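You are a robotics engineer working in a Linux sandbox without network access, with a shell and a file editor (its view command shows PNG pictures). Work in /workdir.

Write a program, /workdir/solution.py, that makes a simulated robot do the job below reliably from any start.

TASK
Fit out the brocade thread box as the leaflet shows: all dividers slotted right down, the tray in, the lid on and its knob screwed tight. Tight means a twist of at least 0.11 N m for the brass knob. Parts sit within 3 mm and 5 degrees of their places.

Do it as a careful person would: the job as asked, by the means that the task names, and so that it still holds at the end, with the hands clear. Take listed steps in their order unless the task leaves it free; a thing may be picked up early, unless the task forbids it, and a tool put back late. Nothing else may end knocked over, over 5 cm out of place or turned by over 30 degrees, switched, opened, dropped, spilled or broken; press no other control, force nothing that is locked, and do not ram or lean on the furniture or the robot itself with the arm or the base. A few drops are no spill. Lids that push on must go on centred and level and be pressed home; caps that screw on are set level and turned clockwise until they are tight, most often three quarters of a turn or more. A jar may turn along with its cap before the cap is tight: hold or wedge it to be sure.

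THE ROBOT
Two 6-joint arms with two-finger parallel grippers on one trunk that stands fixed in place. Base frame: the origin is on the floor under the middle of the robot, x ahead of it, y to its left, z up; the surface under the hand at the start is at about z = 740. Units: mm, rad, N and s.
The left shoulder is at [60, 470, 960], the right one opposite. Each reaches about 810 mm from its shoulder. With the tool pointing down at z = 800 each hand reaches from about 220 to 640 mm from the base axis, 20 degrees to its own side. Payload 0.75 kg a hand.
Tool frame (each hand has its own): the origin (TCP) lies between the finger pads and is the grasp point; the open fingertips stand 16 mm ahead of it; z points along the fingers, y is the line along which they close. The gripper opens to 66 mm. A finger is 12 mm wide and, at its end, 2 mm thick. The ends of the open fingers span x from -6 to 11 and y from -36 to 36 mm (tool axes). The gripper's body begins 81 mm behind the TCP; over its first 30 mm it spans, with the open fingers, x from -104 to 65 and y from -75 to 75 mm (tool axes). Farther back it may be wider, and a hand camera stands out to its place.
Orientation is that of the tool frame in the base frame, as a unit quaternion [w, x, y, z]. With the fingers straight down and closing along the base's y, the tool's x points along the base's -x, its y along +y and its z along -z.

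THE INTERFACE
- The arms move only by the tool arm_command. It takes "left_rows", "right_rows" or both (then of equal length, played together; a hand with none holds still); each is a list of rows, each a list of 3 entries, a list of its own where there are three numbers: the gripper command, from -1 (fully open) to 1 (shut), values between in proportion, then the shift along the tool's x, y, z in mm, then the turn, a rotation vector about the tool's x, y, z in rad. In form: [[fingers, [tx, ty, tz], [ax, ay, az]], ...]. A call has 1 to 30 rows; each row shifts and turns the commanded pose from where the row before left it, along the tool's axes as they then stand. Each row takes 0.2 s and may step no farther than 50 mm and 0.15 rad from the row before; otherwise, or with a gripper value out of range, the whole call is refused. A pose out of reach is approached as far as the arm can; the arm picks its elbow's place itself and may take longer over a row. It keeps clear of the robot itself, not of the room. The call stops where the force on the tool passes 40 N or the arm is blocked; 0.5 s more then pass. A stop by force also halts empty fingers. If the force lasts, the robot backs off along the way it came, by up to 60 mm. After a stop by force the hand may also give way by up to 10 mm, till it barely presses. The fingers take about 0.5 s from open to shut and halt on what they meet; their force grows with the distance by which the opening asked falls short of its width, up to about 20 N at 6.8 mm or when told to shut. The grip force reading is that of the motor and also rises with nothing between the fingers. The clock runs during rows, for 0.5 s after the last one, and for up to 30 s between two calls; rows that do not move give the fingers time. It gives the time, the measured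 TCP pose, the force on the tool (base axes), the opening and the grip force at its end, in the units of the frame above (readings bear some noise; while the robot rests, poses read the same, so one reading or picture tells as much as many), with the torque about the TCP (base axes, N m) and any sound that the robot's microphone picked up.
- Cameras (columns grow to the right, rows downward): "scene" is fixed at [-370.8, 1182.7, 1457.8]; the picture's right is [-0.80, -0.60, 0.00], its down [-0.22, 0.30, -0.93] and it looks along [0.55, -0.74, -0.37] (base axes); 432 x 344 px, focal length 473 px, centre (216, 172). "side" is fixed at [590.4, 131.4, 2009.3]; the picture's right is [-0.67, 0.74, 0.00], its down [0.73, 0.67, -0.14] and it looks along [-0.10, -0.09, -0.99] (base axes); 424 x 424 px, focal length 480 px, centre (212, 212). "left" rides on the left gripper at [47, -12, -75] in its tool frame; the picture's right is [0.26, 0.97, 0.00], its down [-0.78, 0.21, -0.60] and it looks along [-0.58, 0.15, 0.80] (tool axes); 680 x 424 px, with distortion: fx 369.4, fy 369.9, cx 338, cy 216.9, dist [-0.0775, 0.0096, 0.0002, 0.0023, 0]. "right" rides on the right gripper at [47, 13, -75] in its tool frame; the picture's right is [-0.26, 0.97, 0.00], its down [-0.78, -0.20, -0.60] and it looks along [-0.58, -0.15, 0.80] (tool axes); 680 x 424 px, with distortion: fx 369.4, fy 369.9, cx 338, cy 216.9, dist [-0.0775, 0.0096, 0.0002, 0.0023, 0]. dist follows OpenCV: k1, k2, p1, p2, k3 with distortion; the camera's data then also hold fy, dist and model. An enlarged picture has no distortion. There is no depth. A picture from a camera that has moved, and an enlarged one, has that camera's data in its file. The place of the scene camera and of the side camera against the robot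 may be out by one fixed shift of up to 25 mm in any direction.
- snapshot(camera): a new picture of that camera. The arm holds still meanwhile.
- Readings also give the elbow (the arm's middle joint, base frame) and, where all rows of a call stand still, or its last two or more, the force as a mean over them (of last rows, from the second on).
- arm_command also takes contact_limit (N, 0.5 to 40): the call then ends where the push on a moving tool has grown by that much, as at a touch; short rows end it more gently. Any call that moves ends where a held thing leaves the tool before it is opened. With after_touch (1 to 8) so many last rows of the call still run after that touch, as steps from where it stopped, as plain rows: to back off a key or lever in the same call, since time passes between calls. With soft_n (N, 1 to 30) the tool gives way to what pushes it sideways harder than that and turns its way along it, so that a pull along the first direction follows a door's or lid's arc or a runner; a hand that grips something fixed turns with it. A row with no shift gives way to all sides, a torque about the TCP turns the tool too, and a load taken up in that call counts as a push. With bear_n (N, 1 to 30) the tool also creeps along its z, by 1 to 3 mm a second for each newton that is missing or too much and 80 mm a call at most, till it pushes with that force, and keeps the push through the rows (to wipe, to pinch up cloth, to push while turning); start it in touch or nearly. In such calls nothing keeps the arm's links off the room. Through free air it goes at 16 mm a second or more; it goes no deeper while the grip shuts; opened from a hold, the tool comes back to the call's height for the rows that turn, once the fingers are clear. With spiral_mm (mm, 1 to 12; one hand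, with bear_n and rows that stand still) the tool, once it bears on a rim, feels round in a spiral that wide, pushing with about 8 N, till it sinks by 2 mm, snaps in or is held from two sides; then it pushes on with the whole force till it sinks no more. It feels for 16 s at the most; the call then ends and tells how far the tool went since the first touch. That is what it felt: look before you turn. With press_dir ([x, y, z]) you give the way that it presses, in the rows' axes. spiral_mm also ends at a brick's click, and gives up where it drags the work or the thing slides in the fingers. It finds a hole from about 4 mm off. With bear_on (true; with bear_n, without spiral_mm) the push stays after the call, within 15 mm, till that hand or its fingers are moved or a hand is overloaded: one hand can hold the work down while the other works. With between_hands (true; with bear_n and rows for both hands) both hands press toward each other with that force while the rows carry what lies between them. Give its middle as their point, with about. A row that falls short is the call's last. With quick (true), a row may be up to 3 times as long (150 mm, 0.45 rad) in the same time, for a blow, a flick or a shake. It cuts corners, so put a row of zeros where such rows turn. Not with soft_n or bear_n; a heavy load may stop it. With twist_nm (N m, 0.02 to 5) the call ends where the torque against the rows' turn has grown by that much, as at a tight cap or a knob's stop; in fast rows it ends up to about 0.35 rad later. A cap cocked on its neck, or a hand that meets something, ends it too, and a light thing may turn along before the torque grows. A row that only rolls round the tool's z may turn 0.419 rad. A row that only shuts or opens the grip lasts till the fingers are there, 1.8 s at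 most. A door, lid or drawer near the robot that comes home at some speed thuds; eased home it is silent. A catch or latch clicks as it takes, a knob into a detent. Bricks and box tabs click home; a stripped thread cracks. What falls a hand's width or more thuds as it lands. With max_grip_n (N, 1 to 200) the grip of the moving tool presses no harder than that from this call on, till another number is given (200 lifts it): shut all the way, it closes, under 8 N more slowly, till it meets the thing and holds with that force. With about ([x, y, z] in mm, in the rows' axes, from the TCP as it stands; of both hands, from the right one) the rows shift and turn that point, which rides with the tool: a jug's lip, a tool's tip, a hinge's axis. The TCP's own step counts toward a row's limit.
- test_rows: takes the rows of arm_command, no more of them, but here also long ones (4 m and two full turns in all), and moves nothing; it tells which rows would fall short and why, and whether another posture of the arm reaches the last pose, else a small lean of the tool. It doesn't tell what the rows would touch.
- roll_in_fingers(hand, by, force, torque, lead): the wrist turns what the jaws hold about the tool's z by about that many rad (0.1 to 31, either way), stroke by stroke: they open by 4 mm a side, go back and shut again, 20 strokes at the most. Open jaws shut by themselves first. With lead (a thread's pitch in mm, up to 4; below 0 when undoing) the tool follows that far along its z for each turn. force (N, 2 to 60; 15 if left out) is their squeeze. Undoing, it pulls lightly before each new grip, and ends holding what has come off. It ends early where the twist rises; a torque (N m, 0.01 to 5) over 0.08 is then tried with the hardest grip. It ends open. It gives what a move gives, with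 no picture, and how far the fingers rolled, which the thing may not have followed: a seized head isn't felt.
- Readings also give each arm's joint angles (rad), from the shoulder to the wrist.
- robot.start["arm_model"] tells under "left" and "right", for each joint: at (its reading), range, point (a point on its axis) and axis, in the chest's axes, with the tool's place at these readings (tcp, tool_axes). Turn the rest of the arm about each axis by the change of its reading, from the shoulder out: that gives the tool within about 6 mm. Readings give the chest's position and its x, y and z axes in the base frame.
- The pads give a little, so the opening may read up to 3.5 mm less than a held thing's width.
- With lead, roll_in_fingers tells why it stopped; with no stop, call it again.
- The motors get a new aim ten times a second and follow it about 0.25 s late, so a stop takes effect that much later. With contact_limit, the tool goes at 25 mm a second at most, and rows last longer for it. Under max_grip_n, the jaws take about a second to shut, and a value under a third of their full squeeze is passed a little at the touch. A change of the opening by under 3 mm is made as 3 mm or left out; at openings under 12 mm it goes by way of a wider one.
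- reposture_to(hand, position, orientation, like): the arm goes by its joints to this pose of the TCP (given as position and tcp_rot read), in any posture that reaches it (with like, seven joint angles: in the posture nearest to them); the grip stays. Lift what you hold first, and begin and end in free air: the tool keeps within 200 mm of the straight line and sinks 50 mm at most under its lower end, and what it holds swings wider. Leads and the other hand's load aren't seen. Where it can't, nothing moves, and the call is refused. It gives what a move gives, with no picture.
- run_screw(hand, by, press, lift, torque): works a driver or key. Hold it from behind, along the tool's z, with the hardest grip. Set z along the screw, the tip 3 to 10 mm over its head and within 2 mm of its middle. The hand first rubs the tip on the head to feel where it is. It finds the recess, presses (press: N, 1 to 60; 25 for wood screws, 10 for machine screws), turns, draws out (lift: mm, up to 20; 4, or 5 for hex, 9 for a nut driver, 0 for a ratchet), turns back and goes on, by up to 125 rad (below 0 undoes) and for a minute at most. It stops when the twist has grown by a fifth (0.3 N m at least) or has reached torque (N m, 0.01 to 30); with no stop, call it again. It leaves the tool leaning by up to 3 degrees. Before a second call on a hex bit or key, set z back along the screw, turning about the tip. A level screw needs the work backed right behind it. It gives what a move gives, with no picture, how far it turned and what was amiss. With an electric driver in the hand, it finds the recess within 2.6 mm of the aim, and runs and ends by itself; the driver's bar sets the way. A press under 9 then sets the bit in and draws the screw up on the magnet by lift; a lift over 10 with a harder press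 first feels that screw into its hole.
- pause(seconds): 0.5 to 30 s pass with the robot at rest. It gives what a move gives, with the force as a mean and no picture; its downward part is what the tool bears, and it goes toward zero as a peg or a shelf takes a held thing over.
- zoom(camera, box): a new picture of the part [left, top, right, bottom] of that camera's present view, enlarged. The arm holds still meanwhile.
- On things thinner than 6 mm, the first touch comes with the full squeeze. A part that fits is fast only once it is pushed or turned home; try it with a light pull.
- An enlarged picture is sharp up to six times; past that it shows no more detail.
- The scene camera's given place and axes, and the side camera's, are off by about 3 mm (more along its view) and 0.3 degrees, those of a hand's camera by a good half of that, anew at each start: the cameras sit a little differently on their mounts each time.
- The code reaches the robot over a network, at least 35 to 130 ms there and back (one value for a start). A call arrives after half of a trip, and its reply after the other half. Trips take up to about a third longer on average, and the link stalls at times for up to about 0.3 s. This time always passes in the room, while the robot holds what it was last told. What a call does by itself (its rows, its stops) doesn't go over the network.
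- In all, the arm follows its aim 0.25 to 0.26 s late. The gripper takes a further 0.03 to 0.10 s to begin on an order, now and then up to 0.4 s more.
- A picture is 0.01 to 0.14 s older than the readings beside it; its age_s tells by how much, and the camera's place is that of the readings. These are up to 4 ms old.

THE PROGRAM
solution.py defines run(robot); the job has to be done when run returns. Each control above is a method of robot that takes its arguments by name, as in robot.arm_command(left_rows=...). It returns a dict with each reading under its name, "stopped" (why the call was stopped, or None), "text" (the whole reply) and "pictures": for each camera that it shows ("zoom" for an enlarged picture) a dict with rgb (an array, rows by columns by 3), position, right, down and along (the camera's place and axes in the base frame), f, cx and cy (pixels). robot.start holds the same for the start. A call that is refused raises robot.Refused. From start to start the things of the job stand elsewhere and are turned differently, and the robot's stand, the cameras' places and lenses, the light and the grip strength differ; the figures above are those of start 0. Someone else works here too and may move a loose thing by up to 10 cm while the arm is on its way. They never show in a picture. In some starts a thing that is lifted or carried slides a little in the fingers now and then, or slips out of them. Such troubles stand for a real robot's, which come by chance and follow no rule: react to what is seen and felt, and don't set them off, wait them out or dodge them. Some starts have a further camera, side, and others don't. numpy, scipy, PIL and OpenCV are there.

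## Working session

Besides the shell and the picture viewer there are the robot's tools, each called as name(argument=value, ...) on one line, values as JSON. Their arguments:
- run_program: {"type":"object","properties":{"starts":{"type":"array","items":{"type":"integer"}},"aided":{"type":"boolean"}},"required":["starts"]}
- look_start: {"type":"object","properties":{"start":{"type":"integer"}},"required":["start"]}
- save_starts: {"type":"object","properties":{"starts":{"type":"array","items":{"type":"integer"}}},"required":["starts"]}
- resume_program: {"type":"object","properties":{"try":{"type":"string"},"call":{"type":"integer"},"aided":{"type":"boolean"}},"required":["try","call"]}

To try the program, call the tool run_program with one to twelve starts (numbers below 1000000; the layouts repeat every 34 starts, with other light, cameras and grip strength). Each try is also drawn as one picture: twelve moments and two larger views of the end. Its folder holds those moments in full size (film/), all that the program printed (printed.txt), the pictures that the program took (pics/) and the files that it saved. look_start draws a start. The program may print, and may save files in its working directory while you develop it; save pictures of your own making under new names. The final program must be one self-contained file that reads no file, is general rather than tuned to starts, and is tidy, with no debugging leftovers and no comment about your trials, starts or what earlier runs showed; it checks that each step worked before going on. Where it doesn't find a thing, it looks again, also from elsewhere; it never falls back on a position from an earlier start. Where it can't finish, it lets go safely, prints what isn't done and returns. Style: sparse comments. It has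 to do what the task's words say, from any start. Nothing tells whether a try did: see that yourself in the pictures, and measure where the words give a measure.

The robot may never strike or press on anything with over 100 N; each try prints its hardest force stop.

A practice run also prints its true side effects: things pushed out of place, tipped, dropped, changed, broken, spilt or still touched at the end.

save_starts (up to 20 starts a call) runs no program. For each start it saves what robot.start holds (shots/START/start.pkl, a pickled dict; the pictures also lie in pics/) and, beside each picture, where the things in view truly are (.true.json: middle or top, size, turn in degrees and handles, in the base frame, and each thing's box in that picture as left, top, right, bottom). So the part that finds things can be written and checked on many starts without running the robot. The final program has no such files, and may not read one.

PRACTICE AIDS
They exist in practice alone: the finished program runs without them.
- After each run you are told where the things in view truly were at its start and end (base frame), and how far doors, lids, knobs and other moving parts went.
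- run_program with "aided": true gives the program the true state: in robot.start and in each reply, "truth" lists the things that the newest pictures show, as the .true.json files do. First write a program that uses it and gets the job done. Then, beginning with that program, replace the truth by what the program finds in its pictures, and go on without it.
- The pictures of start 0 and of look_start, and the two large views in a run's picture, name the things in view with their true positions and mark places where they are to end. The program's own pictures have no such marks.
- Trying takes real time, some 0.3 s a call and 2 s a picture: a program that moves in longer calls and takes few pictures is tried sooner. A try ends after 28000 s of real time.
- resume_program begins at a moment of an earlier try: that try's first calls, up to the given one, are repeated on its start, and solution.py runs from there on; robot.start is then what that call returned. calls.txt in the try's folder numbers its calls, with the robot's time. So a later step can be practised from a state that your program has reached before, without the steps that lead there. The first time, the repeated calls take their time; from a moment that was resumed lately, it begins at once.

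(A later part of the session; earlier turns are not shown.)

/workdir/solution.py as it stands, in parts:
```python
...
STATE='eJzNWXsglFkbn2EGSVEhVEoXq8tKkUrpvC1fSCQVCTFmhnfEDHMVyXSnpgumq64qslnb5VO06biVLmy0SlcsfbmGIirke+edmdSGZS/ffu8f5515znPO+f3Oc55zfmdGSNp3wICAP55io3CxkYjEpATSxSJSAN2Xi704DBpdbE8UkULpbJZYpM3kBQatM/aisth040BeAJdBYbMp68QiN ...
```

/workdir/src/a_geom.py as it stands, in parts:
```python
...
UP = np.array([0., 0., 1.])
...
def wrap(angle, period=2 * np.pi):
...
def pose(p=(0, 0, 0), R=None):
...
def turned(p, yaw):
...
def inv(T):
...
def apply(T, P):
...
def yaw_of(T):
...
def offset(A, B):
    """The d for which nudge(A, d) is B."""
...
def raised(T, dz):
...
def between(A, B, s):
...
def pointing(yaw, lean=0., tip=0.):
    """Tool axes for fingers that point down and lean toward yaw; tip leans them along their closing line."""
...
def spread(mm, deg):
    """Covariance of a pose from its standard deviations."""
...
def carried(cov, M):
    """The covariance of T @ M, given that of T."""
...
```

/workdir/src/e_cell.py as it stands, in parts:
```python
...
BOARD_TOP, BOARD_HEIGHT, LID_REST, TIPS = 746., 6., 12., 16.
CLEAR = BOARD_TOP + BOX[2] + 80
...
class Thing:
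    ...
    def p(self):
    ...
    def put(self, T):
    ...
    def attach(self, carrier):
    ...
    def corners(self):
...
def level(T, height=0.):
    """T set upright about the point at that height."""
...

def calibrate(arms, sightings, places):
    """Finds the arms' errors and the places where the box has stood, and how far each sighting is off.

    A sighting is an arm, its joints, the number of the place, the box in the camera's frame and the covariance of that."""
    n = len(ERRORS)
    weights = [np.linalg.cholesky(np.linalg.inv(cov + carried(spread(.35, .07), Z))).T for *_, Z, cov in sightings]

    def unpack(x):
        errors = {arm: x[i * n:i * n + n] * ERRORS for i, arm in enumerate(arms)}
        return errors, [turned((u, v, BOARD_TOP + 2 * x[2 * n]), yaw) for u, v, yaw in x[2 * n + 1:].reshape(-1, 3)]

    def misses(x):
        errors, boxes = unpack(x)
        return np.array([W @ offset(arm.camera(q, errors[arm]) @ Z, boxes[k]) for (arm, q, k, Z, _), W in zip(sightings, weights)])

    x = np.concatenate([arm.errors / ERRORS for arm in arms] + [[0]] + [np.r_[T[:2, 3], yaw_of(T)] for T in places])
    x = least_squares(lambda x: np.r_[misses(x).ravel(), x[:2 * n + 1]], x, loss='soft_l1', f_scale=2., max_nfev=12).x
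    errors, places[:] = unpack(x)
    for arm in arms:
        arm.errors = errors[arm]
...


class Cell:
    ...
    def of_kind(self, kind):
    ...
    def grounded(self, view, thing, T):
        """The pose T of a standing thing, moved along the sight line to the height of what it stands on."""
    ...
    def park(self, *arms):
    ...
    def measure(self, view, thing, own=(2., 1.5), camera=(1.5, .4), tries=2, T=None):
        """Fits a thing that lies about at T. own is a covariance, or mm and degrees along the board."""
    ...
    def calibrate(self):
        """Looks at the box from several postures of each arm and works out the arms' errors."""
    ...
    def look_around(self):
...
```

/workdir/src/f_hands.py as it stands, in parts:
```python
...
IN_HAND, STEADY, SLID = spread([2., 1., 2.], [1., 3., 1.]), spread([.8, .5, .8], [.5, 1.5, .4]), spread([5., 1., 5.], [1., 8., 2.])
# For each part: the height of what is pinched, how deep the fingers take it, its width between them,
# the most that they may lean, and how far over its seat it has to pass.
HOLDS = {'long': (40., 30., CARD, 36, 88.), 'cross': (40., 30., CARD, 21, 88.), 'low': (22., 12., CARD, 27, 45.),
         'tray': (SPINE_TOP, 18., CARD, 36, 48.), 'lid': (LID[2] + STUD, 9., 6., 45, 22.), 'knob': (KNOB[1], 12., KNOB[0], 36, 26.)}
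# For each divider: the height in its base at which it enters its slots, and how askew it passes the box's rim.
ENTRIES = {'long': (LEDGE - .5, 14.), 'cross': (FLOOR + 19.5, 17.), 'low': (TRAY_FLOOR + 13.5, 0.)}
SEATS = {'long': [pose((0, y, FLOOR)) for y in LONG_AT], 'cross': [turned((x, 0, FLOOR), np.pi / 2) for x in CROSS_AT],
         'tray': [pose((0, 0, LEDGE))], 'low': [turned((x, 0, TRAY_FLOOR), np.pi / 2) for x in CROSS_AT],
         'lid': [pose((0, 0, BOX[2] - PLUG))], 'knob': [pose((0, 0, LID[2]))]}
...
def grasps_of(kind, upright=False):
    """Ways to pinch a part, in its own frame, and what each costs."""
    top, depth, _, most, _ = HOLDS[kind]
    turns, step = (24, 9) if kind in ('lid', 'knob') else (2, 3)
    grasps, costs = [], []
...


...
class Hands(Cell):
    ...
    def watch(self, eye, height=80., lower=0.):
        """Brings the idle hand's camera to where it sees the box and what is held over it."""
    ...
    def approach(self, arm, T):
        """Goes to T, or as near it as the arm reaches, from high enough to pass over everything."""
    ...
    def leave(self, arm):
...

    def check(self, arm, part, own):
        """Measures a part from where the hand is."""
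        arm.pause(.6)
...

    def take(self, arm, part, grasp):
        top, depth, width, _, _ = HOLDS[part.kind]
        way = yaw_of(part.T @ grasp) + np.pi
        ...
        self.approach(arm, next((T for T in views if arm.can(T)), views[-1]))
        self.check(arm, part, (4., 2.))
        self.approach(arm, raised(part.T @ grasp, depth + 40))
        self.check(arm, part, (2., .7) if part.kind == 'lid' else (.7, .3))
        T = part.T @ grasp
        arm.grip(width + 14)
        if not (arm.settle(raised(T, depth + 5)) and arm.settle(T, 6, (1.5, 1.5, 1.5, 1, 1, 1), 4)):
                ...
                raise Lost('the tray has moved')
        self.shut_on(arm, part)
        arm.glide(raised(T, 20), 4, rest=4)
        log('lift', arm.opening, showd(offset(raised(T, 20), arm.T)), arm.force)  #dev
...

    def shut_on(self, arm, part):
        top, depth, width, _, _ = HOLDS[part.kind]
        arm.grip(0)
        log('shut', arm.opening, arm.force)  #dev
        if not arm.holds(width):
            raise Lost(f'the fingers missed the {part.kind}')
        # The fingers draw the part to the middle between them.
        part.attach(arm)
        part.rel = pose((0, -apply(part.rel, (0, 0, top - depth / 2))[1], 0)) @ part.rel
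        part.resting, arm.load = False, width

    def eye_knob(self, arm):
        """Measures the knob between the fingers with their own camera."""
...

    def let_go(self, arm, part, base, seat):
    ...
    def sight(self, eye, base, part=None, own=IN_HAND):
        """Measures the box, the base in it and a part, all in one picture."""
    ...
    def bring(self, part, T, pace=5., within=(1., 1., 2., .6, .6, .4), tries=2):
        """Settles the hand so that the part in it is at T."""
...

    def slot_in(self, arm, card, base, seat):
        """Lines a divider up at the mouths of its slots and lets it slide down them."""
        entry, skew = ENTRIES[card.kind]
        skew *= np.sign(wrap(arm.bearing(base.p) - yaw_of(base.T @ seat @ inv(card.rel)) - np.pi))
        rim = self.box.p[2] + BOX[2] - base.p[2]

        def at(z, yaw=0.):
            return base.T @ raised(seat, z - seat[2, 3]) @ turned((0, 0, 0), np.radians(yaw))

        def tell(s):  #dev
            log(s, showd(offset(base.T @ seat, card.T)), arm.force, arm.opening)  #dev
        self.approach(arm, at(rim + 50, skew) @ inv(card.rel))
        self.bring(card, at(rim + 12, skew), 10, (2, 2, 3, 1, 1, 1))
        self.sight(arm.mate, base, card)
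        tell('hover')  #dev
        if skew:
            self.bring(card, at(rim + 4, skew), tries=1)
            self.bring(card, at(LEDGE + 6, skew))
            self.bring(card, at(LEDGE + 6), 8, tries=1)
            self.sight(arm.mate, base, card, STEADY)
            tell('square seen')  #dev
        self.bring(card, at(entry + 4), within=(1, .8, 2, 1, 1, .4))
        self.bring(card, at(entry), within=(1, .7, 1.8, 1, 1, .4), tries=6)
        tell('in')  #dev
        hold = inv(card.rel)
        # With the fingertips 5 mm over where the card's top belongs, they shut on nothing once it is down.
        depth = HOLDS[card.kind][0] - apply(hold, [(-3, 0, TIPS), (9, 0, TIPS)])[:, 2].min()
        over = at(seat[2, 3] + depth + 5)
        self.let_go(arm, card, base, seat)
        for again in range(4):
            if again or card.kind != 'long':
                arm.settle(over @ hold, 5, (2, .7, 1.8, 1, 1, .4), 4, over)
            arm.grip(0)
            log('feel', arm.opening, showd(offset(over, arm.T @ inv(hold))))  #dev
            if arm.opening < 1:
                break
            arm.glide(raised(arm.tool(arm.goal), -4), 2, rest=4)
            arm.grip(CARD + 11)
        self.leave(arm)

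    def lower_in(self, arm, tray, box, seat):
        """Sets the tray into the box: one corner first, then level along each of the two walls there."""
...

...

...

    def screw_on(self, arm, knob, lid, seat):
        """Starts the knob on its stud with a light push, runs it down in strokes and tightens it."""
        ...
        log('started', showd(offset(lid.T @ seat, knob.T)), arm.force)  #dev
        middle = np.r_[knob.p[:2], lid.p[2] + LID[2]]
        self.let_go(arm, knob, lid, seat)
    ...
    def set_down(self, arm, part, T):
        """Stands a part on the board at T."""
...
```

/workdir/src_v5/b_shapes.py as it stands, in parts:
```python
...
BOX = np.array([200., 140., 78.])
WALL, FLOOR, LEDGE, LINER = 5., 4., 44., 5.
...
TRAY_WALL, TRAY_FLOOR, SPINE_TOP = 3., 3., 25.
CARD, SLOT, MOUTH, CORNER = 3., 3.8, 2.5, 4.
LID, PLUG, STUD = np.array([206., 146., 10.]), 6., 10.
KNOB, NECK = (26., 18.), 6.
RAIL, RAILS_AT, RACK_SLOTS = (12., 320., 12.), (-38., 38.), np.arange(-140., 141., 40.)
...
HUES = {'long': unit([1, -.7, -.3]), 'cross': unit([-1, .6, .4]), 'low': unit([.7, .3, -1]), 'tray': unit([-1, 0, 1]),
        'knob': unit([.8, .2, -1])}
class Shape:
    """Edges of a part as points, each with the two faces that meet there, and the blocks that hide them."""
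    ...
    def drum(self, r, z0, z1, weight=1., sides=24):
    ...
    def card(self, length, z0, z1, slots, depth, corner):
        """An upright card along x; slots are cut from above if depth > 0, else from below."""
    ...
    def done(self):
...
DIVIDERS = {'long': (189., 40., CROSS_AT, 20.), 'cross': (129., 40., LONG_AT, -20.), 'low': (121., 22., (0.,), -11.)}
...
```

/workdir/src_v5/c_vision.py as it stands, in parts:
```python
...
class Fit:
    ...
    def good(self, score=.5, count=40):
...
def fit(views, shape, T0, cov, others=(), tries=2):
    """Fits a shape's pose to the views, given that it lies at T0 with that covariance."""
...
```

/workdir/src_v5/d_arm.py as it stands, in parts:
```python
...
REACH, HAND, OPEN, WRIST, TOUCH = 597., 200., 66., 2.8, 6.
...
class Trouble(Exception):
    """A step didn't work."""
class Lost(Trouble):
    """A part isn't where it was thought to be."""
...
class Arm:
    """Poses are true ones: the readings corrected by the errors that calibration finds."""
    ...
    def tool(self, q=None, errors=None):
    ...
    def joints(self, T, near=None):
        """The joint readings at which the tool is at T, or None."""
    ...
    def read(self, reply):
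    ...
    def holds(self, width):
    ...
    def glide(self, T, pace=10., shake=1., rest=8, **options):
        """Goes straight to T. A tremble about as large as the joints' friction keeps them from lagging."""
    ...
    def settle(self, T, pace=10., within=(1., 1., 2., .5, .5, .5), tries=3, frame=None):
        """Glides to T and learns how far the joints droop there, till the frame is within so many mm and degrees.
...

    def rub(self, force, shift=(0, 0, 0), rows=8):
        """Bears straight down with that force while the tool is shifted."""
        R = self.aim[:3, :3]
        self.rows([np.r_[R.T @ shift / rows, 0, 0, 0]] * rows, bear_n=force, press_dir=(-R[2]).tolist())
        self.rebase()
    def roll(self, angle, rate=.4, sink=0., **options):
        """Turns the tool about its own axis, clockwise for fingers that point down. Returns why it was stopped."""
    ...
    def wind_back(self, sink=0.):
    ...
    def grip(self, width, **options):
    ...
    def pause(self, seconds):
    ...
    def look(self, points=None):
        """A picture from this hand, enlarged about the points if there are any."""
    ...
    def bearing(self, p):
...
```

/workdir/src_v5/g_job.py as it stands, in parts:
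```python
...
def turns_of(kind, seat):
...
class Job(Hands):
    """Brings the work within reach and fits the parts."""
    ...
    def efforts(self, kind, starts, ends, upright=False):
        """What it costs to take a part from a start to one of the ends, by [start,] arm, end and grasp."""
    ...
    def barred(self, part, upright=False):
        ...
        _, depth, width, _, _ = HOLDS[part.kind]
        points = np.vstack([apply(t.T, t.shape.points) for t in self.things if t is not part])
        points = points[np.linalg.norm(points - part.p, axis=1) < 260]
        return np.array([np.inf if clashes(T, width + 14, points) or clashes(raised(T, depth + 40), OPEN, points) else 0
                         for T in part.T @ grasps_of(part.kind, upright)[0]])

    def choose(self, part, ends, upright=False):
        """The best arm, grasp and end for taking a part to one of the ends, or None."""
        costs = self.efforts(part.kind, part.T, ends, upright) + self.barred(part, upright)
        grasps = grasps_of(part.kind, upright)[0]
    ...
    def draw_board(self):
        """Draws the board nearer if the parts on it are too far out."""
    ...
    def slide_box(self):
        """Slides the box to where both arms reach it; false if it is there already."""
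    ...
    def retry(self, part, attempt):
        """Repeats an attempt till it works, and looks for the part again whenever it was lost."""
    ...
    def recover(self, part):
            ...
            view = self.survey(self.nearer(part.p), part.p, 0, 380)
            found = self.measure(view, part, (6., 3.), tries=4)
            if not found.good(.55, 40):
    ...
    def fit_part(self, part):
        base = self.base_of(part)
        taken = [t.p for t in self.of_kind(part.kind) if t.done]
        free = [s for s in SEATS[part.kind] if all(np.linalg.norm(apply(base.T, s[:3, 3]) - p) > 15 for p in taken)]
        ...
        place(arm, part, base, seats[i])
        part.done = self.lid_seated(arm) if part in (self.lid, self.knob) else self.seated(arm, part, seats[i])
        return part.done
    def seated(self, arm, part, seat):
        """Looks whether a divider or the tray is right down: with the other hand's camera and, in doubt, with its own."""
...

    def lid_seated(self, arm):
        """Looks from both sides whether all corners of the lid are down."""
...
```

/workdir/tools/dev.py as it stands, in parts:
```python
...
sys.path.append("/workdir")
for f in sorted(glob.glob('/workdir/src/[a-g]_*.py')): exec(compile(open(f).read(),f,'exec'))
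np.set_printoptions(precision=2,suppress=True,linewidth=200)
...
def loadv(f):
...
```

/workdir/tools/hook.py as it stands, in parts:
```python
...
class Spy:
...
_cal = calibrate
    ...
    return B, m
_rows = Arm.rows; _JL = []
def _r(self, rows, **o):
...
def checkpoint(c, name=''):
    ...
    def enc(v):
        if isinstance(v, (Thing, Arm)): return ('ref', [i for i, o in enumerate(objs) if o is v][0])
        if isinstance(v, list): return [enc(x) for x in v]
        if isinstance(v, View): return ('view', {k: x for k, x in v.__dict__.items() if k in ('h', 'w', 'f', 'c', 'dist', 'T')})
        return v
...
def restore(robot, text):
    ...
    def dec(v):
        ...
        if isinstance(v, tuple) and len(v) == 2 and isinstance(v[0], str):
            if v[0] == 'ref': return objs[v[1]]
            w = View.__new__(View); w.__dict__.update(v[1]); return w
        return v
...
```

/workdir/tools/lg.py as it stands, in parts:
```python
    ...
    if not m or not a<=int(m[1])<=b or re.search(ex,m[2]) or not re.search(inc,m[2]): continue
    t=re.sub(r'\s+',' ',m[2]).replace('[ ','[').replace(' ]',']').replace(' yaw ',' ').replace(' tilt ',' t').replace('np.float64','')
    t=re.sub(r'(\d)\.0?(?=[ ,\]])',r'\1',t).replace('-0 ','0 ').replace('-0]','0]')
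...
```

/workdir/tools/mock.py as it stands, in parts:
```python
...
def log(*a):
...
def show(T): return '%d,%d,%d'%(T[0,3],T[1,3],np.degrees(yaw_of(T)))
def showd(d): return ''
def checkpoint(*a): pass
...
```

```bash
cd /workdir && cat > /tmp/ed.py <<'E'
def sub(f, a, b, n=1):
    s = open(f).read()
    assert s.count(a) >= 1, (f, a)
    if n == 1: assert s.count(a) == 1, (f, a, s.count(a))
    open(f, 'w').write(s.replace(a, b))
def cut(f, a, b, new):
    s = open(f).read(); i = s.index(a); j = s.index(b, i + 1) if b else len(s)
    open(f, 'w').write(s[:i] + new + s[j:])
A, B, C, D, E, F, G = ['/workdir/src/' + n for n in ('a_geom.py', 'b_shapes.py', 'c_vision.py', 'd_arm.py', 'e_cell.py', 'f_hands.py', 'g_job.py')]
E
cp /tmp/ed.py tools/ed.py; python3 - <<'E'
exec(open('/workdir/tools/ed.py').read())
for f in (F, G):
    for a in ('HOLDS[part.kind]', 'grasps_of(part.kind', 'efforts(part.kind'):
        s = open(f).read(); open(f, 'w').write(s.replace(a, a.replace('kind', 'hold')))
cut(F, "HOLDS = {", "# For each divider", """HOLDS = {'long': (40., 30., CARD, 36, 88.), 'cross': (40., 30., CARD, 21, 88.), 'low': (22., 12., CARD, 27, 45.),
         'tray': (SPINE_TOP, 18., CARD, 36, 48.), 'lid': (LID[2] + STUD, 9., 6., 45, 22.),
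         'knob': (KNOB[1], 12., KNOB[0], 36, 26.), 'lid by knob': (LID[2] + KNOB[1], 11., KNOB[0], 36, 22.)}
""")
sub(F, "# For each part: the height", "LEANING = carried(spread(0., [4., 0., 0.]), pose((0, 0, -RAIL[2] / 2)))\n# For each part: the height")
sub(F, "turns, step = (24, 9) if kind in ('lid', 'knob') else (2, 3)", "turns, step = (2, 3) if kind in DIVIDERS or kind == 'tray' else (24, 9)")
cut(F, "    def check(self", "    def take(", '''    def check(self, arm, part, mm, deg):
        """Measures a part from where the hand is."""
        arm.pause(.6)
        view = arm.look(part.corners())
        found = self.measure(view, part, self.looseness(part, mm, deg), (.8, .15))
        if not found.good(.45, 12):
            raise Lost(f'the {part.kind} is not where it was')
        part.put(self.grounded(view, part, found.T) if part.resting else found.T)

    def looseness(self, part, mm, deg):
        if not part.resting:
            return spread(mm, 2 * deg)
        return spread([mm, mm, .4], [.15, .15, deg]) + LEANING * (part.kind in DIVIDERS)

''')
sub(F, "self.check(arm, part, (4., 2.))", "self.check(arm, part, 4., 2.)")
sub(F, "self.check(arm, part, (2., .7) if part.kind == 'lid' else (.7, .3))", "self.check(arm, part, *((2., .7) if part.kind == 'lid' else (.7, .3)))")
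sub(F, """        part.attach(arm)
        part.rel = pose((0, -apply""", """        part.attach(arm)
        part.rel = pose((0, -apply""")
sub(F, "        T = part.T @ grasp\n        arm.grip(width + 14)", "        T, part.origin = part.T @ grasp, part.T\n        arm.grip(width + 14)")
cut(F, "    def slot_in(", "    def lower_in", '''    def slot_in(self, arm, card, base, seat):
        """Lines a divider up at the mouths of its slots and lets it slide down them."""
        entry, skew = ENTRIES[card.kind]
        skew *= np.sign(wrap(arm.bearing(base.p) - yaw_of(base.T @ seat @ inv(card.rel)) - np.pi))
        rim = self.box.p[2] + BOX[2] - base.p[2]

        def at(z, yaw=0., aside=0.):
            return base.T @ raised(seat, z - seat[2, 3]) @ turned((0, aside, 0), np.radians(yaw))

        def tell(s):  #dev
            log(s, showd(offset(base.T @ seat, card.T)), arm.force, arm.opening)  #dev
        self.approach(arm, at(rim + 50, skew) @ inv(card.rel))
        self.bring(card, at(rim + 12, skew), 10, (2, 2, 3, 1, 1, 1))
        self.sight(arm.mate, base, card)
        tell('hover')  #dev
        if skew:
            self.bring(card, at(rim + 4, skew), tries=1)
            self.bring(card, at(LEDGE + 6, skew))
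            self.bring(card, at(LEDGE + 6), 8, tries=1)
            self.sight(arm.mate, base, card, STEADY)
            tell('square seen')  #dev
        for aside in (0, 0, 2, -2, 3.5, -3.5):
            self.bring(card, at(entry + 4, 0, aside), within=(1, .8, 2, 1, 1, .4))
            self.bring(card, at(entry, 0, aside), within=(1, .7, 1.8, 1, 1, .4), tries=6)
            tell('in')  #dev
            if self.drop(arm, card, base, seat, aside):
                return self.leave(arm)
            card.put(at(entry + 1, 0, aside))
            self.take_hold(arm, card)
            self.sight(arm.mate, base, card, SLID)
            tell('held again')  #dev
        self.let_go(arm, card, base, inv(base.T) @ card.T)
        self.leave(arm)

    def drop(self, arm, card, base, seat, aside):
        """Lets a divider go and feels whether it has gone down; if not, the fingers end shut on it."""
        hold = inv(card.rel)
        # With the fingertips 5 mm over where the card's top belongs, they shut on nothing once it is down.
        depth = HOLDS[card.kind][0] - apply(hold, [(-3, 0, TIPS), (9, 0, TIPS)])[:, 2].min()
        over = base.T @ seat @ pose((0, aside, depth + 5))
        self.let_go(arm, card, base, seat)
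        for again in range(3):
            if again:
                arm.glide(raised(arm.tool(arm.goal), -4), 2, rest=4)
                arm.grip(CARD + 11)
            if again or card.kind != 'long':
                arm.settle(over @ hold, 5, (2, .7, 1.8, 1, 1, .4), 4, over)
            arm.grip(0)
            log('feel', arm.opening, showd(offset(over, arm.T @ inv(hold))))  #dev
            if arm.opening < 1:
                return True
        return False

''')
cut(F, "    def shut_on(", "    def eye_knob", '''    def take_hold(self, arm, part):
        """Notes that the shut fingers hold a part, which they have drawn to the middle between them."""
        top, depth, width, _, _ = HOLDS[part.hold]
        if not arm.holds(width):
            raise Lost(f'the fingers missed the {part.kind}')
        part.attach(arm)
        part.rel = pose((0, -apply(part.rel, (0, 0, top - depth / 2))[1], 0)) @ part.rel
        part.resting, arm.load = False, width

''')
sub(F, "        self.shut_on(arm, part)\n", "        arm.grip(0)\n        log('shut', arm.opening, arm.force)  #dev\n        self.take_hold(arm, part)\n")
cut(F, "    def screw_on(", "        middle = np.r_[knob.p", '''    def start_thread(self, arm, knob, lid, seat):
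        """Sets the knob on its stud; if it comes down on the stud's top, the hand feels for the bore."""
        def at(z):
            T = pose(R=pointing(yaw_of(arm.T) + np.pi)) @ knob.rel
            return pose(apply(lid.T @ seat, z * UP), T[:3, :3])

        def is_on():
            log('knob at', np.round(knob.p - apply(lid.T, seat[:3, 3]), 1), arm.force, arm.opening)  #dev
            return knob.p[2] - apply(lid.T, seat[:3, 3])[2] < STUD - 2.5
        self.approach(arm, lid.T @ raised(seat, 50) @ inv(knob.rel))
        arm.wind_back()
        for _ in range(4):
            self.bring(knob, at(50), 6, (2, 2, 3, 1, 1, 2))
            self.eye_knob(arm)
            found = self.measure(arm.look(), lid, (2., 1.), (1., .2))
            if found.good(.4, 14):
                self.box.put(found.T @ inv(lid.rel))
            self.bring(knob, at(STUD + 4), 6, (.7, .7, 2, .6, .6, 2), 5)
            self.bring(knob, at(STUD - 5.5), 1.5, tries=1)
            if not is_on():
                arm.rub(5., spiral_mm=6.)
            if is_on():
                return arm.roll(2 * WRIST, .25, bear_n=4.)
        raise Trouble('the knob does not go on its stud')

    def screw_on(self, arm, knob, lid, seat):
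        """Starts the knob, runs it down in strokes and tightens it."""
        self.start_thread(arm, knob, lid, seat)
        log('started', showd(offset(lid.T @ seat, knob.T)), arm.force)  #dev
''')
sub(D, "def rub(self, force, shift=(0, 0, 0), rows=8):", "def rub(self, force, shift=(0, 0, 0), rows=8, **options):")
sub(D, "press_dir=(-R[2]).tolist())", "press_dir=(-R[2]).tolist(), **options)")
sub(G, "for t in self.things if t is not part])\n        points", "for t in self.things if t is not part and t.carrier is not part\n                            and not (part.resting and part.kind in DIVIDERS and t.kind in (*DIVIDERS, 'rack'))])\n        points")
sub(G, "found = self.measure(view, part, (6., 3.), tries=4)", "found = self.measure(view, part, self.looseness(part, 6., 3.), tries=4)")
sub(G, "for t in self.of_kind(part.kind) if t.done]", "for t in self.of_kind(part.kind) if t.done and t is not part]")
sub(G, "part.done = self.lid_seated(arm) if part in (self.lid, self.knob) else self.seated(arm, part, seats[i])",
       "part.done = part is self.knob or (self.lid_seated() if part is self.lid else self.seated(arm, part, seats[i]))")
cut(G, "    def lid_seated(", None, '''    def lid_seated(self):
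        """Looks from both sides whether all corners of the lid are down."""
        box, lid = self.box, self.lid
        if lid.carrier is not box:
            return False
        seat = min(turns_of('lid', SEATS['lid'][0]), key=lambda s: abs(wrap(yaw_of(s) - yaw_of(lid.rel))))
        seen, places = [], []
        for eye in sorted(self.arms, key=lambda arm: arm is not self.watched):
            self.park(eye.mate)
            self.watch(eye, 50, 18)
            lid.rel = seat
            if self.sight(eye, box, lid, spread([1, 1, 3], [1.5, 1.5, .5])):
                seen.append(lid.rel)
            places.append(level(box.T, BOX[2]))
        box.put(between(*places, .5))
        if not seen:
            raise Lost('the lid is not on the box')
        heights = [(apply(T, lid.shape.corners) - apply(seat, lid.shape.corners))[:, 2].max() for T in seen]
        log('LID?', np.round(heights, 1), show(places[0]), show(places[1]))  #dev
        lid.done = np.mean(heights) < 4.3
        lid.rel = seat if lid.done else between(seen[0], seen[-1], .5)
        return lid.done

    def work(self):
        self.look_around()
        self.parts = [t for kind in SEATS for t in self.of_kind(kind)]
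        checkpoint(self, 'looked')  #dev
        self.arrange()

    def arrange(self):
        self.draw_board()
        for _ in range(3):
            if not self.slide_box():
                break
        if np.linalg.norm(self.box.p - self.places[0][:3, 3]) > 60:
            self.calibrate()
        self.finish()

    def finish(self):
        for part in self.parts:
            if not part.done:
                checkpoint(self, part.kind)  #dev
                self.retry(part, lambda: self.fit_part(part))
        self.lid.hold, self.lid.done = 'lid by knob', False
        self.retry(self.lid, lambda: self.lid_seated() or self.fit_part(self.lid))
        checkpoint(self, 'end')  #dev

    def free_hand(self, arm):
        for part in self.things:
            if part.carrier is arm and arm.load:
                self.set_down(arm, part, part.origin)
        if arm.T[2, 3] < CLEAR - 20:
            arm.grip(min(arm.opening + 11, OPEN))
            self.leave(arm)

    def tidy_up(self):
        """Lets go of everything, pushes the board back and takes the hands away."""
        steps = [(self.free_hand, arm) for arm in self.arms]
        if self.drawn:
            steps.append((self.move_board, self.drawn[-2::-1]))
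        for step, argument in steps + [(self.park, arm) for arm in self.arms]:
            try:
                step(argument)
            except (Trouble, self.robot.Refused) as trouble:
                log('TIDY', trouble)  #dev
                print('While tidying up:', trouble)


def run(robot):
    job = Job(robot)
    try:
        job.work()
    except (Trouble, robot.Refused, np.linalg.LinAlgError) as trouble:
        log(_tb.format_exc())  #dev
        print('Stopped:', trouble)
    job.tidy_up()
    left = [part.kind for part in job.parts if not part.done] if job.parts else list(SEATS)
    print('Not fitted: ' + ', '.join(left) if left else 'All parts are fitted and the knob is tight.')
''')
E
cat > exp.py <<'E'
main = run
E
cat > exp_fin.py <<'E'
def main(robot):
    c = restore(robot, STATE)
    for t in c.things: t.__dict__.setdefault('hold', t.kind)
    try: c.finish()
    except Trouble: log(_tb.format_exc()); print('trouble')
    c.tidy_up()
E
python3 - <<'E'
exec(open('/workdir/tools/ed.py').read())
H='/workdir/tools/hook.py'
cut(H, "def calibrate(arms", "_rows = Arm.rows", """def calibrate(arms, sightings, places):
    m = _cal(arms, sightings, places)
    if len(sightings) > 9:
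        log('calib', [show(B) for B in places], m.round(1))
        for a in arms: log('  ', a.name, np.degrees(a.errors[:10]), a.errors[10:13], np.degrees(a.errors[13:]))
    return m
""")
sub(H, "if isinstance(v, list): return [enc(x) for x in v]", "if isinstance(v, list): return [enc(x) for x in v]\n        if isinstance(v, tuple): return ('tuple', [enc(x) for x in v])")
sub(H, "if v[0] == 'ref': return objs[v[1]]", "if v[0] == 'ref': return objs[v[1]]\n            if v[0] == 'tuple': return tuple(dec(v[1]))")
E
./mk.sh exp_fin.py runs/033_start104/state0454.b64; sed -n 60,120p tools/mock.py
```

```text
            Q=apply(inv(T),P)[:,None]; d=np.minimum(Q-blocks[:,0],blocks[:,1]-Q).min(2)
            if d.max()>0 and not (d[:,1:].max()<=0 and any(f.frame.f_locals.get('part',f.frame.f_locals.get('thing')) is t for f in inspect.stack(0)[3:9] if f.function in ('take','drag'))): note('hand%d-%s'%(d.max(0).argmax()+1,t.kind),d.max())
            if 'travel' in where():
                for h in held:
                    if gap(t,Thing(h.kind,T@h.rel))<5:
                        c=apply(T@h.rel,h.shape.corners)[:,2].min()-P[:,2].max()
                        if c<15: note('load-%s'%t.kind,15-c)
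                if np.linalg.norm((P-T[:3,3])[:,:2],axis=1).min()<45 and T[2,3]-16-P[:,2].max()<10: note('tips-%s'%t.kind,10-(T[2,3]-16-P[:,2].max()))
        o=s.kin[HANDS[1-HANDS.index(n)]]; U=o.chain(o.q)[0]
        A,B=(apply(X,[(0,0,0),(0,0,-60),(0,0,-120),(0,0,-200)]) for X in (T,U)); rad=np.array([40,70,100,60])
        d=(np.linalg.norm(A[:,None]-B,axis=2)-rad[:,None]-rad).min()
        if d<20: note('hands-%s'%([f.frame.f_locals['part'].kind for f in inspect.stack(0)[3:12] if 'part' in f.frame.f_locals and f.frame.f_locals['part']]+[''])[0],20-d)
def look(self,points=None):
    v=copy(self.lens); v.T=self.camera(self.q); v.q=self.q; v.other=self.mate.T; v.hidden=np.zeros_like(v.hidden); v.hide_fingers(self.name,self.opening)
    self.robot.pics+=1; self.robot.calls+=1; return v
Arm.look=look; Arm.find_mount=lambda s,v:None
def measure(self,view,thing,own=None,camera=None,tries=2,T=None):
    hiding=[(t.shape.blocks,t.T) for t in self.things if t is not thing]+[(GRIPPER,view.other)]
    n=len(Edges(view,thing.shape,thing.T,hiding).uv)
    if n<{'knob':14,'box':60}.get(thing.kind,40) and 'take' != where().split('<')[0]: note('few-'+thing.kind,100-n)
    return Fit(thing.T,np.eye(6)*1e-6,.9,max(n,200),n)
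Cell.measure=measure
def look_around(self):
    L=layout(self.robot.k); b=np.array([t for t in L if 'lid' in t['name']][0]['centre'])+[-90,260,0]
    things=[(KIND[t['name']],Tof(t)) for t in L if t['name'] in KIND]
    self.rack=Thing('rack',turned((b[0],b[1]+260,746),-np.pi/2))
    self.box.put(turned((b[0]+20,b[1],746),-np.pi/2)); self.things=[self.box,self.rack]
    for k,T in things:
        if k in ('tray','lid','knob'): getattr(self,k).put(T); self.things.append(getattr(self,k))
    for y,k in zip(RACK_SLOTS,'low cross low cross long low cross long'.split()): self.things.append(Thing(k,self.rack.T@pose((0,y,0)),self.rack))
    if os.environ.get('LOOK'):
        for arm in self.arms:
            for aim in OVERVIEWS[arm.name][::-1]: self.survey(arm,aim)
        for arm in self.arms:
            self.park(arm.mate); vs=list(self.calibration_views(arm,self.box)); info.append('cal%d'%len(vs))
            for T in vs: arm.travel(T)
        for t in (self.tray,self.lid,self.knob): self.survey(self.nearer(t.p),t.p,0,300 if t is self.knob else 450)
    for t in (self.box,self.tray,self.lid,self.knob): t.attach(self.rack)
    self.rest=copy(self.lid); self.calibrated=True
    if os.environ.get('MOVE'):
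        rng=np.random.default_rng(self.robot.k+int(os.environ['MOVE']))
        for t in (self.tray,self.knob):
            for _ in range(100):
                d=np.r_[rng.uniform(-100,100,2),0]
                if np.linalg.norm(d)<100 and self.inside(t.p+d)>15 and all(gap(t,o,d)>8 for o in self.things if o is not t): t.put(pose(d)@t.T); break
Cell.look_around=look_around
if os.environ.get('LATE'):
    _fp=Job.fit_part
    def fp(self,t):
        if t in (self.tray,self.knob) and not hasattr(t,'moved'):
            t.moved=1; rng=np.random.default_rng(self.robot.k+int(os.environ['LATE']))
            for _ in range(100):
                d=np.r_[rng.uniform(-100,100,2),0]
                if 50<np.linalg.norm(d)<100 and self.inside(t.p+d)>15 and all(gap(t,o,d)>8 for o in self.things+[self.rest] if o is not t): t.put(pose(d)@t.T); break
        return _fp(self,t)
    Job.fit_part=fp
def one(k):
    notes.clear(); info.clear()
    r=Fake(pickle.load(open(f'/workdir/shots/{k}/start.pkl','rb'))); r.k=k
    j=r.job=Job(r); t0=time.time()
    try: j.work()
```

resume_program(try="033_start104", call=454, aided=true)

```text
start 104: the program ran to its end; ended at 1165 s after 80 calls; force stops 1, the hardest at 50 N; side effects: none; picture: runs/036_start104/film.png
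truly, at the start (base frame, mm): low divider middle [465.0, 350.0, 757.0], turned -90.0 degrees; cross divider middle [505.0, 350.0, 766.0], turned -90.0 degrees; low divider middle [545.0, 350.0, 757.0], turned -90.0 degrees; cross divider middle [585.0, 350.0, 766.0], turned -90.0 degrees; long divider middle [625.0, 350.0, 766.0], turned -90.0 degrees; low divider middle [665.0, 350.0, 757.0], turned -90.0 degrees; cross divider middle [705.0, 350.0, 766.0], turned -90.0 degrees; long divider middle [745.0, 350.0, 766.0], turned -90.0 degrees; lift-out tray middle [519.0, -245.0, 759.0], turned -102.0 degrees; brocade lid middle [695.0, -170.0, 768.0], turned -92.0 degrees; brass knob middle [416.0, -33.0, 755.0], turned 21.0 degrees; brocade thread box middle [625.0, 90.0, 785.0], turned -90.0 degrees; cartonnage board middle [605.0, 90.0, 749.0], turned -90.0 degrees
truly, at the end (base frame, mm): low divider middle [467.0, -23.0, 805.0], turned 163.0 degrees; low divider middle [481.0, 21.0, 804.0], turned -17.0 degrees; low divider middle [495.0, 67.0, 804.0], turned -17.0 degrees; lift-out tray middle [481.0, 22.0, 803.0], turned -107.0 degrees; brocade lid middle [487.0, 221.0, 801.0], turned 109.0 degrees; brass knob middle [489.0, 227.0, 817.0], turned 61.0 degrees
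trouble
```

```bash
cd /workdir && python3 tools/lg.py 036:104 0 9999 'settle'; cat runs/036_start104/printed.txt
```

```text
454 CHECKPOINT 454 knob
454 ===== knob left cost 0.9 lean 0
458 fit v083 knob 0.82/34/34 [374.6 257.9 748.2] 44.4 t0.2 step [9.3 -2.1 3.1] [-0.2 -0.1 -0.5] true [380, 252] 746 66 0
461 fit v084 knob 0.67/23/34 [375.9 256.5 747.2] 44.4 t0 step [-0.6 0.2 2.1] [0 0 0] true [380, 252] 746 66 0
466 at grasp [-0.1 -0.5 -0.3] [0.2 -0.1 0.1]
467 shut 25 [-0.3 0.9 0.3]
468 lift 25 [0.2 0.2 -0.1] [0.2 -0.1 0.1] [0.1 0.4 -0.8]
470 fit v085 knob 0.48/17/34 [375.4 257.2 766.8] 44.4 t0.2 step [-0.2 0.9 1.9] [0 0 0] true [380, 253] 766 66 0
477 fit v086 knob 0.48/22/34 [408.9 51 876.7] -173.4 t0.1 step [-0.2 0.2 0.3] [-0.1 0 0] true [409, 47] 875 -152 0
478 fit v087 lid 0.52/21/34 [407.1 51.4 816.7] 73.8 t0 step [0 0.4 -0.5] [0 0 0.6] true [408, 47] 818 -107 0
480 knob at [0.5 -1.1 10] [-1 1.1 0.4] 24.6
481 TEXT arm_command the left tool went since the first touch: [5.8, -3, -0.6]
481 knob at [6.4 -4.2 9.1] [-7.9 7.5 6.8] 24.6
485 fit v088 knob 0.40/19/34 [407.6 55.8 870.1] -174.5 t0.5 step [0.7 -1.6 -1.3] [0 0 0] true [409, 51] 870 -145 0
486 fit v089 lid 0.30/13/32 [407.2 48.9 816.6] 75.1 t0 step [-2.4 -0.8 -0.2] [0 0.1 1.2] true [409, 51] 852 -105 0
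489 knob at [1.6 -1.2 12] [0.9 -0.5 4.1] 24.6
490 TEXT arm_command the left tool went since the first touch: [7.3, -1.1, -3.7]
490 knob at [9 -2.2 8.4] [-7.2 4.2 0.3] 24.2
494 fit v090 knob 0.45/19/34 [407.9 54.1 876.4] -175.3 t0.1 step [0.8 -1.7 -0.3] [0 0 0] true [409, 50] 876 -146 1
495 fit v091 lid 0.27/12/33 [408.8 52.7 816.1] 74 t0.1 step [1.7 -1.3 -0.6] [-0.1 -0.1 0.1] true [409, 50] 858 -106 1
497 knob at [2.1 -1.5 11.3] [1.1 -1.1 3] 24.2
498 TEXT arm_command the left tool went since the first touch: [5.8, -2.2, -0.5]
498 knob at [8.1 -3.5 10.5] [-7.6 6.8 3.5] 24.2
502 fit v092 knob 0.44/18/34 [406.4 50.7 874.4] -176.5 t0.2 step [0.1 -0.1 0.5] [0 0 0] true [408, 46] 874 -147 1
503 fit v093 lid 0.24/11/32 [409 53 816.4] 74.2 t0.1 step [2.1 -1.4 -0.3] [0 -0.1 0.4] true [408, 46] 855 -102 1
507 knob at [1.3 -0.6 13.7] [-0.9 0.8 6.6] 24.2
508 TEXT arm_command the left tool went since the first touch: [6, 0.1, -3.5]
508 knob at [7.1 -0.4 10.2] [-6 4.2 3] 24.2
508 Traceback (most recent call last):
511 STOPPED arm_command stopped in row 4 (left hand): the force on the tool passed its limit at 50 N (the readings are from after the stop); the commanded pose is now the measured one
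518 fit v094 rack 0.73/188/234 [493.8 398 742.3] -81.9 t0.4 step [1.4 7.8 -2.8] [-0.3 0.2 -0.7]
526 pinched rack 11.7 [-0.3 -0.3 -0.4] [0.1 0 0.1] [1.6 -0.4 -0.3]
530 dragged [598 361.1 742.4] -89.5 t0.8 aim [601.7 356.1 745.1] -89.6 t0 11.7 [-5.6 2.9 1.5]
trouble
```

```bash
cd /workdir; python3 tools/lg.py 036:104 470 486 'xxx'; rm -f /tmp/m.png; python3 tools/mont.py /tmp/m.png 2 1 runs/036_start104/v087.jpg runs/036_start104/v089.jpg; python3 - <<'E'
import pickle,numpy as np
np.set_printoptions(precision=3,suppress=True,linewidth=200)
J=pickle.load(open('/workdir/runs/036_start104/joints.pkl','rb'))
for j in J[8:24]: print(j[0],j[7],None if j[1] is None else (j[2]-j[1]),j[4],j[5],j[6])
E
```

```text
470 fit v085 knob 0.48/17/34 [375.4 257.2 766.8] 44.4 t0.2 step [-0.2 0.9 1.9] [0 0 0] true [380, 253] 766 66 0
474 settle 0 [0.7 -0.6 -5.4] [-0.6 0 0.1] [2.2 -2.6 -0.6]
475 settle 1 [-0.6 0.1 -0.9] [-0.2 0.1 0.1] [1.7 -1.8 -0.8]
477 fit v086 knob 0.48/22/34 [408.9 51 876.7] -173.4 t0.1 step [-0.2 0.2 0.3] [-0.1 0 0] true [409, 47] 875 -152 0
478 fit v087 lid 0.52/21/34 [407.1 51.4 816.7] 73.8 t0 step [0 0.4 -0.5] [0 0 0.6] true [408, 47] 818 -107 0
479 settle 0 [-0.1 -0.5 -0.7] [-0.2 0 -0.2] [0.8 -1.6 0.2]
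480 settle 0 [-0.4 1.2 5.5] [0.6 0.3 -0.1] [-1 1.1 0.4]
480 knob at [0.5 -1.1 10] [-1 1.1 0.4] 24.6
481 TEXT arm_command the left tool went since the first touch: [5.8, -3, -0.6]
481 knob at [6.4 -4.2 9.1] [-7.9 7.5 6.8] 24.6
482 settle 0 [-7.3 -5.7 -6.2] [-0.3 0 1.5] [-0.3 -0.9 -2.5]
483 settle 1 [-0.8 -2.8 -5.5] [-0.4 -0.4 0.3] [-2.6 1.8 -4.5]
485 fit v088 knob 0.40/19/34 [407.6 55.8 870.1] -174.5 t0.5 step [0.7 -1.6 -1.3] [0 0 0] true [409, 51] 870 -145 0
486 fit v089 lid 0.30/13/32 [407.2 48.9 816.6] 75.1 t0 step [-2.4 -0.8 -0.2] [0 0.1 1.2] true [409, 51] 852 -105 0
left 1 [-0.002  0.013 -0.008  0.001  0.004 -0.007] [-0.3, 0.9, 0.3] [-0.08, -0.04, 0.01] None
left 10 [-0.006  0.013 -0.006  0.008  0.003 -0.015] [0.1, 0.4, -0.8] [-0.06, -0.07, 0.04] None
left 6 [-0.004  0.023  0.005 -0.    -0.004 -0.005] [0.9, 0.2, -2.8] [-0.05, -0.05, 0.04] None
left 10 [-0.004  0.008 -0.002 -0.001  0.005 -0.008] [-3.9, 4.7, -1.2] [-0.06, -0.07, -0.02] None
left 7 [-0.004  0.009 -0.005 -0.004 -0.     2.758] [0.9, -0.7, 1.2] [0.1, 0.06, -0.01] None
left 10 [-0.001  0.023 -0.007 -0.003  0.004 -0.003] [2.2, -2.6, -0.6] [0.04, 0.06, -0.03] None
left 10 [-0.001  0.025 -0.012 -0.004  0.007 -0.002] [1.7, -1.8, -0.8] [0.11, 0.08, 0.02] None
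left 16 [-0.001  0.023 -0.008 -0.005  0.006 -0.007] [0.8, -1.6, 0.2] [0.06, -0.01, 0.01] None
left 16 [-0.001  0.011 -0.006 -0.002  0.003 -0.006] [-1.0, 1.1, 0.4] [0.04, 0.17, 0.0] None
left 8 [-0.007  0.035 -0.048  0.002  0.018 -0.032] [-7.9, 7.5, 6.8] [-0.06, -0.06, 0.0] None
left 16 [-0.016  0.02   0.002 -0.006 -0.007  0.006] [-0.3, -0.9, -2.5] [0.05, 0.07, -0.01] None
left 10 [-0.017  0.024  0.009 -0.004 -0.01   0.003] [-2.6, 1.8, -4.5] [-0.1, -0.09, 0.01] None
left 16 [-0.016  0.021  0.001 -0.004 -0.007  0.004] [1.8, -1.3, -1.8] [0.04, 0.04, -0.01] None
left 10 [-0.016  0.022 -0.002 -0.003 -0.006  0.008] [2.3, -2.1, -1.8] [0.09, 0.05, 0.0] None
left 16 [-0.017  0.011 -0.006 -0.003 -0.001  0.007] [0.9, -0.5, 4.1] [0.06, 0.12, -0.04] None
left 8 [-0.028  0.036 -0.04   0.001  0.005 -0.025] [-7.2, 4.2, 0.3] [-0.09, -0.18, 0.03] None
```

View /workdir/runs/036_start104/film.png

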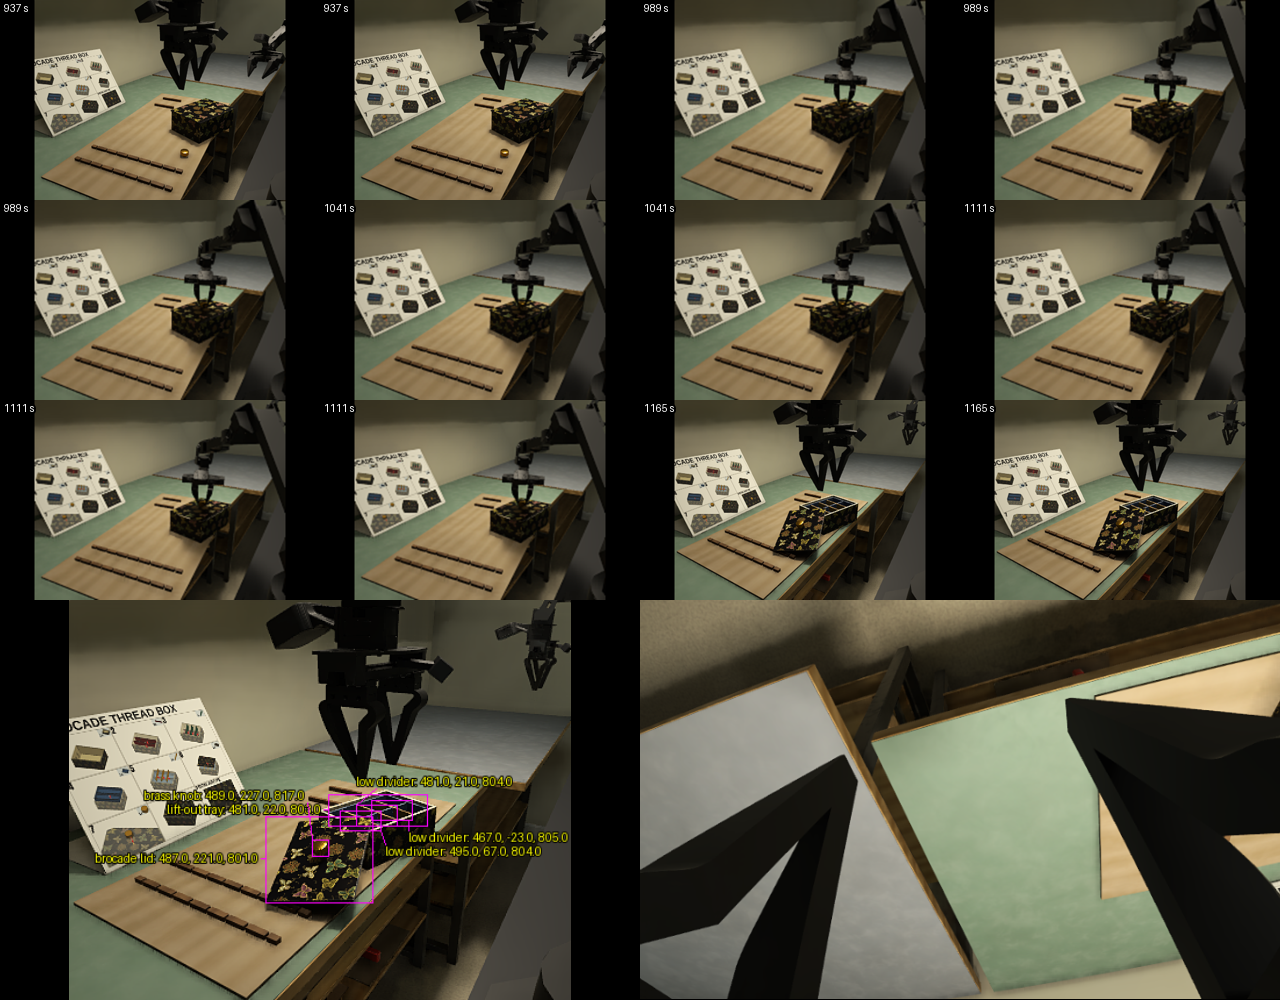

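```bash
cd /workdir && cat > /tmp/k.py <<'E'
exec(open('/workdir/tools/dev.py').read())
import re
items=[]
for d in sorted(glob.glob('/workdir/runs/03[23]_*')):
    L=open(d+'/log.txt').read()
    m=re.search(r'calib \[\s*\S+\s+\S+\s+(\S+)\]',L)
    if not m: continue
    floor=float(m[1]); seen=set()
    for m in re.finditer(r'fit v(\d+) knob (0\.[6-9]\d)/(\d+)/\d+ \[\s*(\S+)\s+(\S+)\s+(\S+)\].*true \[(\d+), (\S+)\] 746 \S+ 0',L):
        if m[1] in seen or int(m[3])<22 or abs(float(m[4])-int(m[7]))+abs(float(m[5])-int(m[8]))>20: continue
        seen.add(m[1]); v=loadv(f'{d}/v{m[1]}.pkl'); T=pose([float(m[4]),float(m[5]),float(m[6])])
        items.append((d[-7:],v,T,floor))
def shape(r,z0,z1):
    s=Shape(HUES['knob'],creases=0.); s.drum(r,z0,z1); return s.done()
for name,v,T,floor in items:
    out=[]
    for S in (shape(13.1,6,16.3),shape(13.3,6,16.3)):
        f=fit([v],S,T,spread([3,3,3],[.1,.1,.1])); out+= [round(f.score,2), round(f.T[2,3]-floor,1)]
    d=v.T[:3,3]-T[:3,3]; print(name,int(np.linalg.norm(d)),int(np.degrees(np.arcsin(d[2]/np.linalg.norm(d)))),out)
E
python3 /tmp/k.py | sed 's/np.float64//g' | sort -k2 -n
```

```text
(no output)
```

```bash
cd /workdir && grep -h "calib" runs/033_start104/log.txt | cut -c1-100; grep -h "fit v.* knob 0.[6-9]" runs/033_start104/log.txt | head -5;  sed -i 's/true \\\[(\\d+), (\\S+)\\\] 746 \\S+ 0/true \\[(\\d+), (\\S+)\\] 746 \\S+ 0/; s/\\s+(\\S+)\\\]/\\s+([\\d.]+)\\s*\\]/g' /tmp/k.py; grep -n "re\." /tmp/k.py; python3 /tmp/k.py | sed 's/np.float64//g' | sort -k2 -n
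```

```text
  92.2 c55 calib [622.2  95.5 745.4] yaw 90.3 tilt 0.0 [0.6 1.1 0.7 0.6 0.7 0.8 0.3 0.8 0.2 0.3]
 118.7 c70 calib [623.   96.3 745.1] yaw 90.4 tilt 0.0 [0.7 1.1 0.5 0.7 0.7 0.8 0.3 0.9 0.4 0.8 0.5 
 156.7 c84   fit v005 knob 0.94/34/34 [416.6 -28.5 745.2] yaw 0.0 tilt 0.0 step [ 0.6 -0.5  0.1] [-0. -0.  0.] true [416.0, -33.0] 746.0 21.0 0
 162.1 c87   fit v027 knob 0.96/34/34 [415.7 -28.2 745.4] yaw -0.0 tilt 0.0 step [-0.3 -0.2  0.3] [ 0.  0. -0.] true [416.0, -33.0] 746.0 21.0 0
 205.9 c110   fit v030 knob 0.73/27/34 [357.5  -9.5 747.4] yaw 8.4 tilt 0.2 step [-0.6 -0.3  2.3] [-0.2 -0.   0.1] true [359.0, -14.0] 746.0 29.0 0
 210.1 c113   fit v031 knob 0.64/25/34 [357.5 -10.1 747.7] yaw 8.4 tilt 0.0 step [-0.7  0.9  2.6] [-0.  0. -0.] true [359.0, -14.0] 746.0 29.0 0
 946.3 c458   fit v083 knob 0.85/34/34 [374.7 257.8 748.3] yaw 44.3 tilt 0.2 step [ 9.3 -2.2  3.2] [-0.2 -0.1 -0.5] true [380.0, 252.0] 746.0 66.0 0
6:    m=re.search(r'calib \[\s*\S+\s+\S+\s+([\d.]+)\s*\]',L)
9:    for m in re.finditer(r'fit v(\d+) knob (0\.[6-9]\d)/(\d+)/\d+ \[\s*(\S+)\s+(\S+)\s+([\d.]+)\s*\].*true \[(\d+), (\S+)\] 746 \S+ 0',L):
```

```bash
cd /workdir && sed -i 's/true \\\[(\\d+), (\\S+)\\\] 746 \\S+ 0/true \\[([\\d.]+), (\\S+)\\] 746.0 \\S+ 0/; s/int(m\[7\])/float(m[7])/; s/int(m\[8\])/float(m[8])/' /tmp/k.py; python3 /tmp/k.py | sed 's/np.float64//g' | sort -k2 -n
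```

```text
tart103 148 55 [0.82, (0.9), 0.83, (-0.6)]
tart104 158 71 [0.69, (-0.5), 0.69, (-2.4)]
tart104 159 73 [0.76, (2.4), 0.75, (0.4)]
tart109 278 56 [0.93, (2.7), 0.93, (-0.1)]
tart116 281 57 [0.9, (6.8), 0.89, (4.0)]
tart104 283 56 [0.86, (1.3), 0.88, (-1.7)]
tart103 284 57 [0.9, (1.8), 0.9, (-1.0)]
tart104 285 56 [0.93, (4.7), 0.92, (1.9)]
tart116 294 61 [0.95, (1.6), 0.94, (0.7)]
tart103 299 62 [0.93, (-1.9), 0.93, (-2.8)]
tart109 300 62 [0.9, (-1.3), 0.93, (-2.1)]
tart131 300 61 [0.93, (0.9), 0.93, (0.0)]
tart104 306 62 [0.96, (0.3), 0.94, (-0.6)]
tart131 505 64 [0.17, (1.7), 0.18, (1.7)]
tart103 554 56 [0.13, (-0.2), 0.13, (-0.1)]
tart116 582 52 [0.2, (3.6), 0.19, (3.7)]
tart104 583 52 [0.19, (-0.5), 0.18, (-0.5)]
```

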